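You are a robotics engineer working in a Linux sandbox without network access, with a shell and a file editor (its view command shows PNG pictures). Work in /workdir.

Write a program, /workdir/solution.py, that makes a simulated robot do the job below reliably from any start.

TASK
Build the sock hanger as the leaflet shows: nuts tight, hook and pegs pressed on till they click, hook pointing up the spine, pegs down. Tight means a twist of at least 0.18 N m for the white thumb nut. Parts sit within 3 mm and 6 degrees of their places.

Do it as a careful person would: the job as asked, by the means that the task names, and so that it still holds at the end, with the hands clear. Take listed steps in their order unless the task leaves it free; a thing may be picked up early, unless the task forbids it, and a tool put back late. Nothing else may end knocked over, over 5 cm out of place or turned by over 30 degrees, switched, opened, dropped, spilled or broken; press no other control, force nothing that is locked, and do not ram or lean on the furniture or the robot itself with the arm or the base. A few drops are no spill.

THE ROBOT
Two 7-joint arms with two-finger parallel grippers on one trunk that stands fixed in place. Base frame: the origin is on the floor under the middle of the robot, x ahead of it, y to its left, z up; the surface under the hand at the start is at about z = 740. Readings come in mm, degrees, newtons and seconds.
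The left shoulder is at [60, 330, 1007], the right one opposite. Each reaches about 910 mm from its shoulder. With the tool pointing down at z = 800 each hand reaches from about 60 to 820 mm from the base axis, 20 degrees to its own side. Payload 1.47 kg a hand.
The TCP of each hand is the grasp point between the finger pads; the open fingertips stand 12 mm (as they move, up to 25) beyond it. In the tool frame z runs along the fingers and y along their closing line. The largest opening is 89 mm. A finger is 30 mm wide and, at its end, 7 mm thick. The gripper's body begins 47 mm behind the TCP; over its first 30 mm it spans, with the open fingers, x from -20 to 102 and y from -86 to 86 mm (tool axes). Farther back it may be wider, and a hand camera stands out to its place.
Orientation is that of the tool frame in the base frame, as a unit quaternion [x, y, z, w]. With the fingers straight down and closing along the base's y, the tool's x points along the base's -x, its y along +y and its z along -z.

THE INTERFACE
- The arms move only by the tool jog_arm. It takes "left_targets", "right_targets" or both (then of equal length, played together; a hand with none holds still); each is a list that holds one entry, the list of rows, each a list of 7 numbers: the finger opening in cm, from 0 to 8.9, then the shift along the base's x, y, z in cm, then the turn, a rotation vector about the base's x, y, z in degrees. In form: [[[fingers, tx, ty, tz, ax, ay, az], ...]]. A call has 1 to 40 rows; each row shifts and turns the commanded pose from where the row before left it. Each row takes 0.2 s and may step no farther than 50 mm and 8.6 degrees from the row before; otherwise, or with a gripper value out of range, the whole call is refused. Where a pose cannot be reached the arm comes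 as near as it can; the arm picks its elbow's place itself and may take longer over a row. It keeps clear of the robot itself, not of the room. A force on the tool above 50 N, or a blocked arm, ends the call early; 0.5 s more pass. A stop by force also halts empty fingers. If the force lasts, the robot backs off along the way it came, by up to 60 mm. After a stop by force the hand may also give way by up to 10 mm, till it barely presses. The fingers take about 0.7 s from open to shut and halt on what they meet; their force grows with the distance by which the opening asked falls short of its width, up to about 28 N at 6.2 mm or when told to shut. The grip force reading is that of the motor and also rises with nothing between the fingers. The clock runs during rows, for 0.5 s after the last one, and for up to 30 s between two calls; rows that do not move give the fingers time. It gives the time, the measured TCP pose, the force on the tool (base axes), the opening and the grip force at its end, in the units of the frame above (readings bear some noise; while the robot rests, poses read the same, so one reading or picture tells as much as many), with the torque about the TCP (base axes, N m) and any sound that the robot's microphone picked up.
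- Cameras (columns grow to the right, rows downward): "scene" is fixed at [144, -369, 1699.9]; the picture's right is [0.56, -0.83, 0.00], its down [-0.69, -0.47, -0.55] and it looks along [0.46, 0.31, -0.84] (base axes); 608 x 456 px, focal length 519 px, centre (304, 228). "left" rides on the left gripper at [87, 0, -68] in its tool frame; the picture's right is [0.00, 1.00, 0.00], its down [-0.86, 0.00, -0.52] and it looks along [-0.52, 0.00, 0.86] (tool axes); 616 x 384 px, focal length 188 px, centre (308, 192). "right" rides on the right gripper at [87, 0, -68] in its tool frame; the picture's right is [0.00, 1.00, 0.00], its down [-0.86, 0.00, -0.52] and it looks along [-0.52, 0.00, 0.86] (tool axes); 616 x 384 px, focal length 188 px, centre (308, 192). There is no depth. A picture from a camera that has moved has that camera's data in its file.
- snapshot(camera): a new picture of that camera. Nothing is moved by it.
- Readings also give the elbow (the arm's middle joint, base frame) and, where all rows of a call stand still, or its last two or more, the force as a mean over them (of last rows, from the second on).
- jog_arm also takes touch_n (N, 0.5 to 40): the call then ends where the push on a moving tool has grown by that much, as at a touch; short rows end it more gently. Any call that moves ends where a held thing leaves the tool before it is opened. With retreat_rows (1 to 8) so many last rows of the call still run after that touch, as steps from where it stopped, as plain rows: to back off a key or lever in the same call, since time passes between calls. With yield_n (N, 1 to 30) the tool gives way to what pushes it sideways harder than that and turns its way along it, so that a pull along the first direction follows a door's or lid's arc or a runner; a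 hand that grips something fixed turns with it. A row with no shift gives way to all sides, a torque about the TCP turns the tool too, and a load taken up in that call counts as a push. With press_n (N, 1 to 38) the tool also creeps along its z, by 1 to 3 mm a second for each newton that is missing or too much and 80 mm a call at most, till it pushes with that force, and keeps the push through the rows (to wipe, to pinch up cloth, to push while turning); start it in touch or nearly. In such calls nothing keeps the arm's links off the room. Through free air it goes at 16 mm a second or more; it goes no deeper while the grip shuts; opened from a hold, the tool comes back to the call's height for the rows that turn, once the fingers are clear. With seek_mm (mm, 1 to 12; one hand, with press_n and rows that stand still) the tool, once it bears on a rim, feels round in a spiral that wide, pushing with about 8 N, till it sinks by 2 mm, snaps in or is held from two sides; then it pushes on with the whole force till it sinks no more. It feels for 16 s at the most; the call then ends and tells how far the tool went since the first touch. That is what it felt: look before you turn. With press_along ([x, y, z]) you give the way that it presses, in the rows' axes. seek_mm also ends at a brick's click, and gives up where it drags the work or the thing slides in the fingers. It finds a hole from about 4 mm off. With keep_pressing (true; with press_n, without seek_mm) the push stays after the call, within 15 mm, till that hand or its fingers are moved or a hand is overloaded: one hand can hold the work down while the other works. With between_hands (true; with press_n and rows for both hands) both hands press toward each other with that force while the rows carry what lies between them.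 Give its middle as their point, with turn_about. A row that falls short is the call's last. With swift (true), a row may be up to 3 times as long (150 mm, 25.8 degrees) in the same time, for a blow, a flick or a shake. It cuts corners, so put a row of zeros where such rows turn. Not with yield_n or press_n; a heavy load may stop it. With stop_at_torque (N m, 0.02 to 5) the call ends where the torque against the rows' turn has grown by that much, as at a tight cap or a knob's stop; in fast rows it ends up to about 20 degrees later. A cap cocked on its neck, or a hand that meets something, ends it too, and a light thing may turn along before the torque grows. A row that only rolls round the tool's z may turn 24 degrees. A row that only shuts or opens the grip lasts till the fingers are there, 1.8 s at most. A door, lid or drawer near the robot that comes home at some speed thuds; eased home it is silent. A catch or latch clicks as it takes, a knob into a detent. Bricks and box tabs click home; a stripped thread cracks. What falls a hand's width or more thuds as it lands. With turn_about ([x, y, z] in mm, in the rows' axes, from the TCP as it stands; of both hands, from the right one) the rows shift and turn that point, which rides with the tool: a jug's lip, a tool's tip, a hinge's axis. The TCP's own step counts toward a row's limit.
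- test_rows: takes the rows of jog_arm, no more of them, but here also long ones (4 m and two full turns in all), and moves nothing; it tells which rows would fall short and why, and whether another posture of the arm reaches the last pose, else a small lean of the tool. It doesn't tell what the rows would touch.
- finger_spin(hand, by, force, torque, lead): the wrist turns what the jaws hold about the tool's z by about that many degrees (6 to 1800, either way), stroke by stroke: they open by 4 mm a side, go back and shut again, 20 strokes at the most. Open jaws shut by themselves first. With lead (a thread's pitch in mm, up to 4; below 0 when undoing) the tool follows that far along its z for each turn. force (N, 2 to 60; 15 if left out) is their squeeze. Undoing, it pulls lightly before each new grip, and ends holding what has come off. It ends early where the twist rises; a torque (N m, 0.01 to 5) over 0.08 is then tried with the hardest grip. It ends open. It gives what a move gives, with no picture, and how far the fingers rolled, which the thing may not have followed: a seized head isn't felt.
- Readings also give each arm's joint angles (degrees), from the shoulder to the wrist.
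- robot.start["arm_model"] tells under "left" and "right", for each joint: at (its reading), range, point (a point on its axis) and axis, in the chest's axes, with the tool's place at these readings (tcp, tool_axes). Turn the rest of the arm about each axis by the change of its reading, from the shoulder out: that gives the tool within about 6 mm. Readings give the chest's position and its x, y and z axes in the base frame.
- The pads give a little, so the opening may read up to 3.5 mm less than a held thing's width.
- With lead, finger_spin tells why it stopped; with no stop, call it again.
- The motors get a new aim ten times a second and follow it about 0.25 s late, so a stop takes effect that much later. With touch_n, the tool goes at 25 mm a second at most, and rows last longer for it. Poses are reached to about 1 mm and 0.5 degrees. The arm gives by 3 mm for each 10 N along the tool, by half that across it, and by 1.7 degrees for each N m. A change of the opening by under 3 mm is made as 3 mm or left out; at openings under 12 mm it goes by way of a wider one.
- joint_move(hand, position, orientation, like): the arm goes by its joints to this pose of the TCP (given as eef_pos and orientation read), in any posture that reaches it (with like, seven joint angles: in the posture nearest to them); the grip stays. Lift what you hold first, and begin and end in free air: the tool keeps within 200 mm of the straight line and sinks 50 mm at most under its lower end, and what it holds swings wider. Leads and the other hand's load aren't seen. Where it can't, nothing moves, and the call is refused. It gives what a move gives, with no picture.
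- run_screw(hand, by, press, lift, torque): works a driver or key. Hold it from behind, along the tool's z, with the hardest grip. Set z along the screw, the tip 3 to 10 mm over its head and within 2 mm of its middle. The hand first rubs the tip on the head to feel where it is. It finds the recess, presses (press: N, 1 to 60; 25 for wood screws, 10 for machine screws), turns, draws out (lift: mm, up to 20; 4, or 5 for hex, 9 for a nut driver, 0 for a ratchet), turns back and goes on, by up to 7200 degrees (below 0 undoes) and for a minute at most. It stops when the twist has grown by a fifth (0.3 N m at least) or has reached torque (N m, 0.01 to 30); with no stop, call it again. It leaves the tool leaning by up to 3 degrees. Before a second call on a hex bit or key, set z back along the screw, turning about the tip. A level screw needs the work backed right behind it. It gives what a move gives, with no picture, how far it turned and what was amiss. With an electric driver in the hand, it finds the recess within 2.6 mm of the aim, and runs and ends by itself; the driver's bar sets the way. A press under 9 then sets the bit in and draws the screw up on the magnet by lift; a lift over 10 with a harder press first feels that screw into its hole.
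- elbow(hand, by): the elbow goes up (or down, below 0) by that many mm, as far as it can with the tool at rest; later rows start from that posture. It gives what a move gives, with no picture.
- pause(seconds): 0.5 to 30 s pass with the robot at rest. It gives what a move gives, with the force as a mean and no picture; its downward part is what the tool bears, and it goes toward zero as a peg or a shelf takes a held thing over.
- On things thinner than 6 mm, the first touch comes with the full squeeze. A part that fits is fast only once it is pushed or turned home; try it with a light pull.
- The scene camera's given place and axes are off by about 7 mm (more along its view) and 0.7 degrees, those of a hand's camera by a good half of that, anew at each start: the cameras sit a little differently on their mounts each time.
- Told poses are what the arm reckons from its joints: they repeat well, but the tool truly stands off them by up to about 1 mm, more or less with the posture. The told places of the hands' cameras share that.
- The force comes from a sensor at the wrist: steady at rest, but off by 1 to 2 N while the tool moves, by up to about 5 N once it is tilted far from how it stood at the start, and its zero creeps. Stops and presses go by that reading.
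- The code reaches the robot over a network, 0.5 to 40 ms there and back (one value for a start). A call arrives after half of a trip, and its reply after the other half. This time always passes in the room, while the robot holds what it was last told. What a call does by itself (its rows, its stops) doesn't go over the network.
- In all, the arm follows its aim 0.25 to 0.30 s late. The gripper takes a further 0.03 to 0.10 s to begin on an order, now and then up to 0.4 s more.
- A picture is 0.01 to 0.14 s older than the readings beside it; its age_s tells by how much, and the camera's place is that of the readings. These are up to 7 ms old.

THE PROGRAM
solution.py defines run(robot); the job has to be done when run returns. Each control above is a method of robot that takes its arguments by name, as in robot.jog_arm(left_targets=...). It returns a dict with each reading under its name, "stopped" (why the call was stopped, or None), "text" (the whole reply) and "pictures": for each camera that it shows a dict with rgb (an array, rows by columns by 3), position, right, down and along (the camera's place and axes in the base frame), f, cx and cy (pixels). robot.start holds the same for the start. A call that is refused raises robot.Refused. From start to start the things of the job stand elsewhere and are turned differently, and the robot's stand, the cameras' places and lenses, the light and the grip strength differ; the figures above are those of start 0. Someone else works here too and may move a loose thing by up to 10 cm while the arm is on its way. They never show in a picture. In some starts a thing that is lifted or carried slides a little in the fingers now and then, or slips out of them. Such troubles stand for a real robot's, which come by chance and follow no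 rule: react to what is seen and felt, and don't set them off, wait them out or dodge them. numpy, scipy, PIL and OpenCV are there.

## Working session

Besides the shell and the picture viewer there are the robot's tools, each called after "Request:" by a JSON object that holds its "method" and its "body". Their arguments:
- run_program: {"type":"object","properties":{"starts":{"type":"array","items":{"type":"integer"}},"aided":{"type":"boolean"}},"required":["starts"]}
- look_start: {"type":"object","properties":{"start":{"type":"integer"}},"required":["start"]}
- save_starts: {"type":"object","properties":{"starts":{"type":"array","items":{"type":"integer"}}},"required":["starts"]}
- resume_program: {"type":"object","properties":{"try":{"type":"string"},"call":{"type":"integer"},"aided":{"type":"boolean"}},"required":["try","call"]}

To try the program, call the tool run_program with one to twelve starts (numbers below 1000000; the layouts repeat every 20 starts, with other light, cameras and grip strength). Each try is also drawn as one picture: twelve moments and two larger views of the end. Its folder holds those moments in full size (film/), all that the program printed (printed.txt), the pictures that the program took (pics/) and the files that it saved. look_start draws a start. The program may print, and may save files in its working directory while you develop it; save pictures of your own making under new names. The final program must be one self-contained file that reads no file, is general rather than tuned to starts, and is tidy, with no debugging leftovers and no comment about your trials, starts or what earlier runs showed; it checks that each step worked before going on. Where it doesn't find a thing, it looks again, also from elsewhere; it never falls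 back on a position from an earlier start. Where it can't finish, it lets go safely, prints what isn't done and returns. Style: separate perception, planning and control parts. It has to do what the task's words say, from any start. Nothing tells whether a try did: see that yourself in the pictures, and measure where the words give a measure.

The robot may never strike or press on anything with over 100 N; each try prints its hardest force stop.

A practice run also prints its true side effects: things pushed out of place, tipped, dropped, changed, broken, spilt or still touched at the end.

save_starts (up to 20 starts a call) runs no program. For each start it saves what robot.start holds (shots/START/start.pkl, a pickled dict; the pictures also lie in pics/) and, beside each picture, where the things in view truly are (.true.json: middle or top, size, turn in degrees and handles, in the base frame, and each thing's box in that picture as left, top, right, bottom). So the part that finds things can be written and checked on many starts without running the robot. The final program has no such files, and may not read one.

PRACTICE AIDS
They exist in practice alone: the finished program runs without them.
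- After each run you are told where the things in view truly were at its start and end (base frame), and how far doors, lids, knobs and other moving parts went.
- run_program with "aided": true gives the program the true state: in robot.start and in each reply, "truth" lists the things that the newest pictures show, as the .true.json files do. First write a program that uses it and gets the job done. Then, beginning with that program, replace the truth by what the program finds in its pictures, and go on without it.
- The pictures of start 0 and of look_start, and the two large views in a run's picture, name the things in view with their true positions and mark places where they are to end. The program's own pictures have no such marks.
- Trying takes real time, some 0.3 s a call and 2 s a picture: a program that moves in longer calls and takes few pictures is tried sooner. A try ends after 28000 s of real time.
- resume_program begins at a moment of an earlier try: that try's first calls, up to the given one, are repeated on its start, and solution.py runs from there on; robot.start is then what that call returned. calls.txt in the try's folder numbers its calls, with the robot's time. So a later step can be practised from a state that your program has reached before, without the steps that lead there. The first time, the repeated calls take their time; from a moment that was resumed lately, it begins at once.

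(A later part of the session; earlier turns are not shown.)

View /workdir/v/a.png

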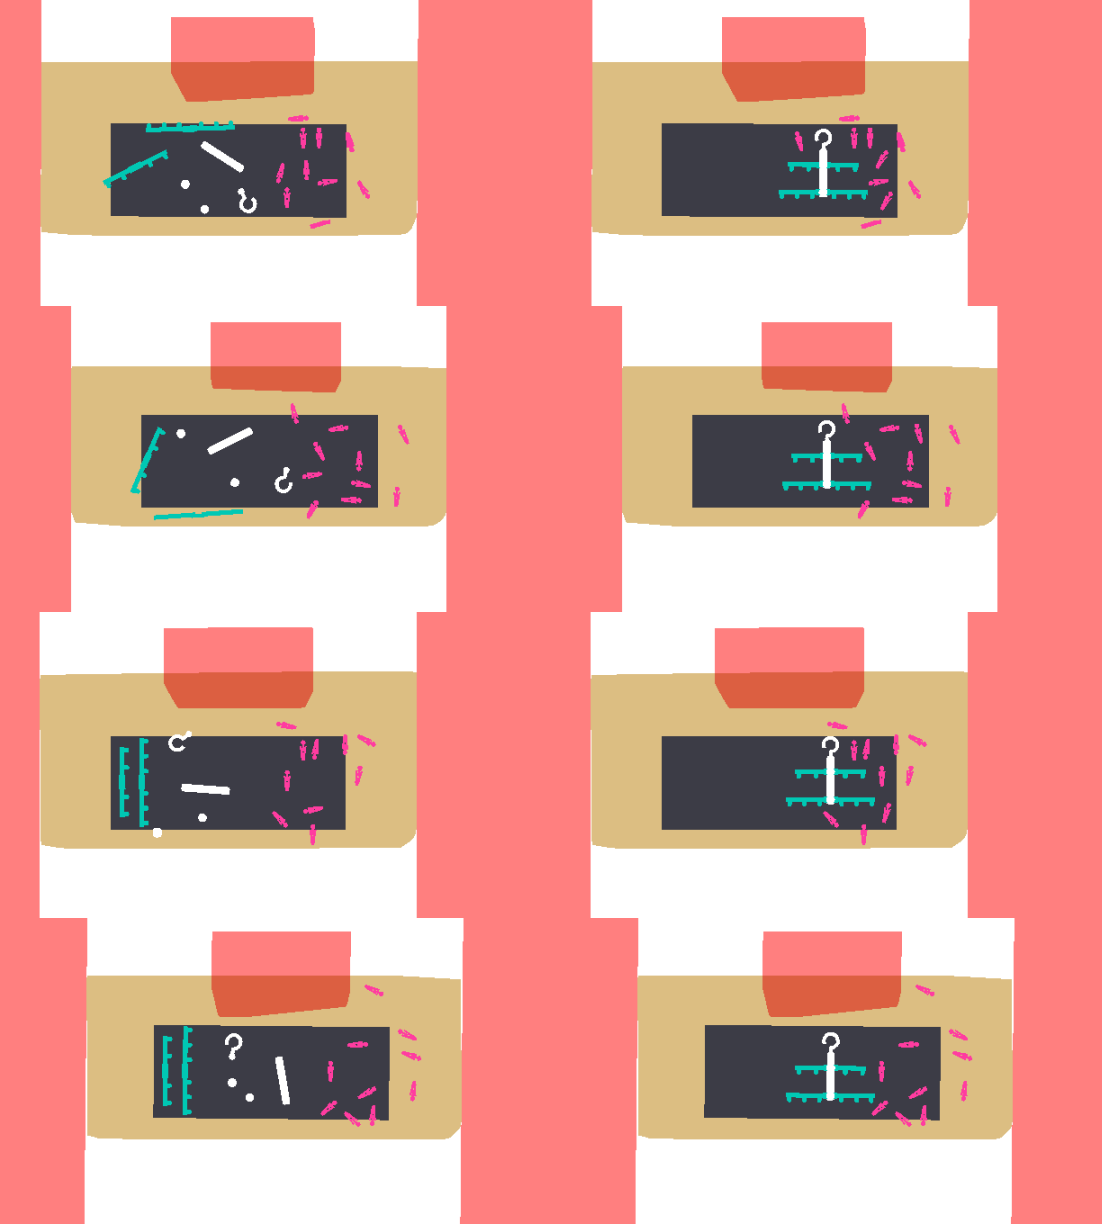

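```bash
cd /workdir && wc -l src/*.py && cat src/00_head.py src/10_robot.py src/20_parts.py
```

```text
   87 src/00_head.py
   97 src/10_robot.py
  212 src/20_parts.py
  545 src/30_perception.py
  286 src/40_planning.py
  100 src/50_control.py
 1327 total
"""Builds the sock hanger of the leaflet: spine, two bars, two nuts, hook, ten pegs.

Lengths are in mm, angles in degrees, poses are 4x4 matrices in the base frame.
The file runs from geometry and part models over perception, planning and control to the job itself.
"""
from collections import namedtuple
from copy import copy
from dataclasses import dataclass, replace
from functools import cache
from itertools import product

import cv2
import numpy as np
from scipy.optimize import least_squares
from scipy.spatial import ConvexHull, cKDTree
from scipy.spatial.transform import Rotation


class Setback(Exception):
    """A step didn't go as planned; the job looks again and tries anew."""


# ======================================================================================================
# Geometry
# ======================================================================================================

UP = np.array([0.0, 0.0, 1.0])


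def pose_of(position, rotation=np.eye(3)):
    pose = np.eye(4)
    pose[:3, :3], pose[:3, 3] = rotation, position
    return pose


def shifted(x=0.0, y=0.0, z=0.0):
    return pose_of((x, y, z))


def turned(axis, angle):
    return pose_of((0, 0, 0), Rotation.from_euler(axis, angle, degrees=True).as_matrix())


def level(x, y, z, yaw):
    return shifted(x, y, z) @ turned('z', yaw)


def twisted(twist):
    return pose_of(twist[:3], Rotation.from_rotvec(twist[3:]).as_matrix())


def nudged(pose, step):
    """The pose shifted and turned about its own origin, both in base axes."""
    return pose_of(pose[:3, 3] + step[:3], Rotation.from_rotvec(step[3:]).as_matrix() @ pose[:3, :3])


def inverse(pose):
    return pose_of(-pose[:3, :3].T @ pose[:3, 3], pose[:3, :3].T)


def apply(pose, points):
    return np.asarray(points, float) @ pose[:3, :3].T + pose[:3, 3]


def bearing(vector):
    return float(np.degrees(np.arctan2(vector[1], vector[0])))


def direction(angle):
    return np.array([np.cos(np.radians(angle)), np.sin(np.radians(angle)), 0.0])


def wrapped(angle):
    return (angle + 180) % 360 - 180


def yaw_of(pose):
    return bearing(pose[:3, 1]) - 90


def tilt_of(pose):
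    return float(np.degrees(np.arccos(np.clip(pose[2, 2], -1, 1))))


def gap(a, b):
    """The distance of two points as seen from above."""
    return float(np.hypot(a[0] - b[0], a[1] - b[1]))


# ======================================================================================================
# The robot's build
# ======================================================================================================

SIDE = {'left': 1, 'right': -1}
SHOULDER = {name: np.array([60.0, 330.0 * side, 1007.0]) for name, side in SIDE.items()}
ARM_SPAN = 649.0                # shoulder to wrist, stretched
WRIST_BEHIND, WRIST_ASIDE = 247.0, 76.0
CAMERA = pose_of((87, 0, -68), np.array([(0, 1, 0), (-0.856, 0, -0.517), (-0.517, 0, 0.856)]).T)
FINGER_HALF_WIDTH, FINGER_THICKNESS = 15.0, 7.0
TABLE_Z = 740.0


def fingertip(opening):
    """How far the fingertips stand beyond the TCP; they swing on an arc."""
    return float(np.sqrt(54.7 ** 2 - (opening / 2 - 9) ** 2) - 29.4)


def gripper_boxes(opening):
    """Rows of (low corner, high corner) in the tool frame: fingers, knuckles, body, camera."""
    half, tip = opening / 2, fingertip(opening)
    boxes = []
    for y0, y1, z0, z1 in ((0, FINGER_THICKNESS, -40, 0), (0, 13, -50, -18), (0, 24, -60, -42), (0, 40, -75, -54)):
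        for side in (-1, 1):
            ys = sorted((side * (half + y0), side * (half + y1)))
            boxes.append(((-FINGER_HALF_WIDTH, ys[0], tip + z0), (FINGER_HALF_WIDTH, ys[1], tip + z1)))
    boxes += [((-20, -65, -80), (20, 65, -47)), ((-45, -65, -300), (45, 65, -80)), ((20, -30, -105), (104, 30, -47))]
    return np.array(boxes, float)


def corners_of(box):
    return np.array(list(product(*box.T)))


@cache
def gripper_skin(opening):
    """Points on the edges of the gripper's boxes, in the tool frame."""
    points = []
    for low, high in gripper_boxes(opening):
        for axis in range(3):
            ticks = [(a, b) for a, b in zip(low, high)]
            ticks[axis] = np.linspace(low[axis], high[axis], 2 + int((high[axis] - low[axis]) / 14))
            points += product(*ticks)
    return np.unique(points, axis=0)


class Stance(namedtuple('Stance', 'position facing pitch')):
    """A tool pose whose closing line is level.

    The camera stands out in the direction `facing`; `pitch` swings the fingers from straight down toward it.
    """

    @property
    def pose(self):
        return shifted(*self.position) @ turned('z', self.facing) @ turned('x', 180) @ turned('y', self.pitch)

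    @classmethod
    def placing(cls, tool_point, at, facing, pitch=0.0):
        """The stance in which a point of the tool frame comes to lie at `at`."""
        return cls(np.asarray(at, float) - apply(cls((0, 0, 0), facing, pitch).pose, tool_point), facing, pitch)

    @classmethod
    def near(cls, pose):
        facing = bearing(pose[:3, 1]) + 90
        return cls(pose[:3, 3].copy(), facing, bearing((-pose[2, 2], pose[:3, 2] @ direction(facing))))

    def moved(self, step):
        return self._replace(position=self.position + np.asarray(step, float))

    def raised(self, height):
        return self.moved(UP * height)


def heading(hand, position):
    return bearing(position - SHOULDER[hand])


def reach_to_spare(hand, stance):
    pose = stance.pose
    arm = SHOULDER[hand] - apply(pose, (0, 0, -WRIST_BEHIND))
    along = arm @ pose[:3, 2]
    aside = np.linalg.norm(arm - along * pose[:3, 2]) - WRIST_ASIDE
    return ARM_SPAN - np.hypot(along, aside)


def wrist_roll(hand, stance):
    """About how far the last joint is from the middle of its range, counterclockwise from above."""
    return wrapped(stance.facing - heading(hand, stance.position))


def can_take(hand, stance, spare=8.0):
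    """Whether the arm reaches the stance and stays clear of its own joints' limits and of the other arm."""
    wrist = apply(stance.pose, (0, 0, -WRIST_BEHIND))
    return (reach_to_spare(hand, stance) > spare and gap(wrist, SHOULDER[hand]) > 200
            and abs(wrist_roll(hand, stance)) < 150 - 1.2 * abs(stance.pitch) and stance.position[1] * SIDE[hand] > -200)


# ======================================================================================================
# The kit: every part is a union of convex solids, in its own frame with z = 0 where it lies flat
# ======================================================================================================

BOARD_THICKNESS = 10.0
STUD_Y = {'short': 27.0, 'long': -63.0}
HOOK_PIN_Y = 68.5
PIN_X = {'short': (48.0, 104.3), 'long': (36.0, 85.0, 134.0)}
PIN_Y = -15.0
BAR_HALF_LENGTH = {'short': 114.0, 'long': 144.0}
HUB_HEIGHT, BEAM_HEIGHT = 14.0, 11.8

Solid = namedtuple('Solid', 'corners is_hole', defaults=[False])


def arc(x, y, radius, start=0.0, end=360.0, count=16):
    angles = np.radians(np.linspace(start, end, count, endpoint=end - start < 360))
    return np.c_[x + radius * np.cos(angles), y + radius * np.sin(angles)]


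def rounded(x0, x1, y0, y1, r, count=5):
    return np.vstack([arc(x1 - r, y1 - r, r, 0, 90, count), arc(x0 + r, y1 - r, r, 90, 180, count),
                      arc(x0 + r, y0 + r, r, 180, 270, count), arc(x1 - r, y0 + r, r, 270, 360, count)])


def prism(outline, z0, z1):
    return Solid(np.vstack([np.c_[outline, np.full(len(outline), z)] for z in (z0, z1)]))


def block(x0, x1, y0, y1, z0, z1):
    return prism([(x0, y0), (x1, y0), (x1, y1), (x0, y1)], z0, z1)


def lathe(x, y, profile, count=16):
    """A round solid from (radius, z) pairs."""
    grown = 1 + 3.3 / count ** 2
    return Solid(np.vstack([np.c_[arc(x, y, r * grown, count=count), np.full(count, z)] for r, z in profile]))


def bore(x, y, radius, z0, z1):
    """The dark mouths of a hole."""
    return [lathe(x, y, [(radius, low), (radius, high)])._replace(is_hole=True)
            for low, high in ((z0 - 0.02, z0 + 0.5), (z1 - 0.5, z1 + 0.02))]


def tube(path, z, radius):
    steps = np.diff(path, axis=0)
    steps /= np.linalg.norm(steps, axis=1)[:, None]
    ways = np.vstack([steps[:1], steps[:-1] + steps[1:], steps[-1:]])
    ways /= np.linalg.norm(ways, axis=1)[:, None]
    out, high = arc(0, 0, radius, count=12).T
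    rings = [np.c_[p[0] - out * way[1], p[1] + out * way[0], z + high] for p, way in zip(path, ways)]
    return [Solid(np.vstack(rings[i:i + 2])) for i in range(len(steps))]


def spine_solids():
    solids = [prism(rounded(-11, 11, -78, 78, 6), 0, 4), lathe(0, HOOK_PIN_Y, [(2.7, 2), (2.7, 15.7), (1.9, 16.7)], 12)]
    for y in STUD_Y.values():
        solids += [block(-11, 11, y + side * 9.3, y + side * 12.6, 2, 7.3) for side in (-1, 1)]
        solids.append(lathe(0, y, [(4, 2), (4, 25.4), (2.4, 27)]))
    return solids


def bar_solids(kind):
    solids = [block(-22, 22, -9, 9, 5, HUB_HEIGHT), *bore(0, 0, 4.3, 5, HUB_HEIGHT)]
    section = rounded(-6, 6, 0, BEAM_HEIGHT, 1.5, 2)
    tab = np.vstack([[(-6, -4), (6, -4)], arc(-1, -16, 5, 180, 270, 4), arc(1, -16, 5, 270, 360, 4)])
    for side in (-1, 1):
        solids.append(block(side * 11.5, side * 22, -9, 9, 0, 6))
        solids.append(Solid(np.vstack([np.c_[np.full(len(section), side * x), section]
                                       for x in (20, BAR_HALF_LENGTH[kind])])))
        for x in side * np.array(PIN_X[kind]):
            solids += [prism(tab + (x, 0), 0, 2.3), lathe(x, PIN_Y, [(2.35, 2), (2.35, 11.2)], 12)]
    return solids


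def peg_solids():
    solids = [lathe(0, 0, [(6.3, 2.4), (6.3, 11.2)]), *bore(0, 0, 2.4, 2.4, 11.2), block(-2.3, 2.3, -26.4, -5, 4.5, 9.2)]
    handle = np.array([(6.4, -11.8), (9.7, -11.8), (6.1, -37.6), (3.35, -30.8)])
    jaw = np.array([(3.35, -30.8), (6.1, -37.6), (5.9, -47.4), (3.3, -58), (-0.1, -58), (-0.1, -36.4)])
    return solids + [prism(outline * (side, 1), 0, 11) for outline in (handle, jaw) for side in (-1, 1)]


def hook_solids():
    path = np.vstack([[(0, 15)], arc(0, 47.7, 23, -89.5, 204.5, 13)])
    return [lathe(0, 0, [(9.05, 5.8), (9.05, 16)], 20), *bore(0, 0, 3.05, 5.8, 16),
            block(-4.55, 4.55, 7, 15.9, 6.5, 12.7), *tube(path, 4.8, 4.66)]


def nut_solids():
    return [lathe(0, 0, [(12.3, 0), (12.9, 1.2), (12.9, 17.6)], 24), bore(0, 0, 4.2, 0, 18)[0]]


class Shape:
    """A part's model: what hides what, where its edges show, and points on it for tests of clearance."""

    def __init__(self, colour, solids, weight_at):
        self.colour, self.weight_at = colour, np.array(weight_at, float)
        self.bodies = [solid.corners for solid in solids if not solid.is_hole]
        planes, self.first_plane, shade, samples = [], [], [], []
        for solid in solids:
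            hull = ConvexHull(solid.corners)
            faces = hull.equations[np.unique(hull.equations.round(3), axis=0, return_index=True)[1]]
            self.first_plane.append(len(planes))
            planes += list(faces)
            shade += [0.0 if solid.is_hole else 1.0] * len(faces)
            samples += self._edge_samples(hull)
        self.planes, self.shade = np.array(planes, np.float32), np.array(shade)
        self.owner = np.searchsorted(self.first_plane, np.arange(len(planes)), 'right') - 1
        self.points, self.tangent, self.normal_a, self.normal_b, self.length = map(np.array, zip(*samples))
        self.sharp = (self.normal_a * self.normal_b).sum(1) < 0.75
        self.cloud = self.points[np.unique((self.points / 3).round(), axis=0, return_index=True)[1]]
        corners = np.vstack(self.bodies)
        self.hull = corners[ConvexHull(corners).vertices]
        self.middle = (corners.min(0) + corners.max(0)) / 2
        self.radius = np.linalg.norm(self.hull - self.middle, axis=1).max()

    @staticmethod
    def _edge_samples(hull, spacing=1.5):
        samples, normals = [], hull.equations[:, :3]
        for face, (corners, neighbours) in enumerate(zip(hull.simplices, hull.neighbors)):
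            for opposite, other in enumerate(neighbours):
                if other > face and normals[face] @ normals[other] < 0.9995:
                    a, b = hull.points[np.delete(corners, opposite)]
                    length = np.linalg.norm(b - a)
                    count = max(1, round(length / spacing))
                    samples += [(a + (b - a) * (i + 0.5) / count, (b - a) / length, normals[face], normals[other],
                                 length / count) for i in range(count)]
        return samples

    def cast(self, eye, rays):
        """For each ray the distance to the first hit and the plane that it hits."""
        slope = rays.astype(np.float32) @ self.planes[:, :3].T
        slope[slope == 0] = 1e-9
        depth = -(self.planes[:, :3] @ eye.astype(np.float32) + self.planes[:, 3]) / slope
        enters = np.where(slope < 0, depth, -np.inf)
        near = np.maximum.reduceat(enters, self.first_plane, axis=1)
        far = np.minimum.reduceat(np.where(slope > 0, depth, np.inf), self.first_plane, axis=1)
        near[(near > far) | (near < 0)] = np.inf
        return near.min(1), np.where(self.owner == near.argmin(1)[:, None], enters, -np.inf).argmax(1)

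    def edges(self, eye, up):
        """The edge samples that show: index, way to the darker or outer side, whether outline, seen length."""
        ray = self.points - eye
        distance = np.linalg.norm(ray, axis=1)
        ray /= distance[:, None]
        front_a, front_b = (ray * self.normal_a).sum(1) < 0, (ray * self.normal_b).sum(1) < 0
        side = np.cross(ray, self.tangent)
        size = np.linalg.norm(side, axis=1)
        index = np.flatnonzero(((front_a != front_b) | (front_a & self.sharp)) & (size > 0.3))
        ray, distance, size, side = ray[index], distance[index], size[index], side[index] / size[index, None]
        aside = side * (0.25 / distance)[:, None]
        depth, plane = self.cast(eye, np.vstack([ray + aside, ray - aside]))
        tone = self.shade[plane] * (0.4 + 0.6 * np.clip(self.planes[plane, :3] @ up, 0, 1))
        tone = np.where(np.isfinite(depth), tone, -1).reshape(2, -1)
        behind = depth.reshape(2, -1).min(0) - distance
        shows = (behind > -2.6) & (behind < 3) & (np.abs(tone[0] - tone[1]) > 0.3)
        side *= np.sign(tone[1] - tone[0])[:, None]
        return index[shows], side[shows], tone.min(0)[shows] < 0, (self.length[index] * size)[shows]


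SHAPES = {
    'spine': Shape('white', spine_solids(), (0, -3, 4)),
    'hook': Shape('white', hook_solids(), (2, 36, 6)),
    'nut': Shape('white', nut_solids(), (0, 0, 9)),
    'long': Shape('teal', bar_solids('long'), (0, -1, 6)),
    'short': Shape('teal', bar_solids('short'), (0, -1, 6)),
    'peg': Shape('pink', peg_solids(), (0, -29, 6)),
}


Seat = namedtuple('Seat', 'name kind parent place')

LEAFLET = [Seat('spine', 'spine', None, np.eye(4)),
           *(Seat(f'{bar} bar', bar, 'spine', shifted(y=y)) for bar, y in STUD_Y.items()),
           *(Seat(f'nut of the {bar} bar', 'nut', 'spine', shifted(y=y, z=HUB_HEIGHT)) for bar, y in STUD_Y.items()),
           Seat('hook', 'hook', 'spine', shifted(y=HOOK_PIN_Y)),
           *(Seat(f'peg {number} of the {bar} bar', 'peg', f'{bar} bar', shifted(x, PIN_Y)) for bar in PIN_X
             for number, x in enumerate(sorted(side * x for x in PIN_X[bar] for side in (-1, 1)), 1))]


@dataclass(eq=False)
class Part:
    kind: str
    pose: np.ndarray
    blur: float = np.inf        # mm per pixel of the sharpest picture that it was fitted to
    examined: bool = False      # whether a close look has told which way up and round it lies

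    @property
    def shape(self):
        return SHAPES[self.kind]

    @property
    def middle(self):
        return apply(self.pose, self.shape.middle)

    @property
    def cloud(self):
        return apply(self.pose, self.shape.cloud)

    @property
    def hull(self):
        return apply(self.pose, self.shape.hull)

    @property
    def bodies(self):
        return [apply(self.pose, body) for body in self.shape.bodies]

    def at(self, pose):
        return replace(self, pose=pose)
```

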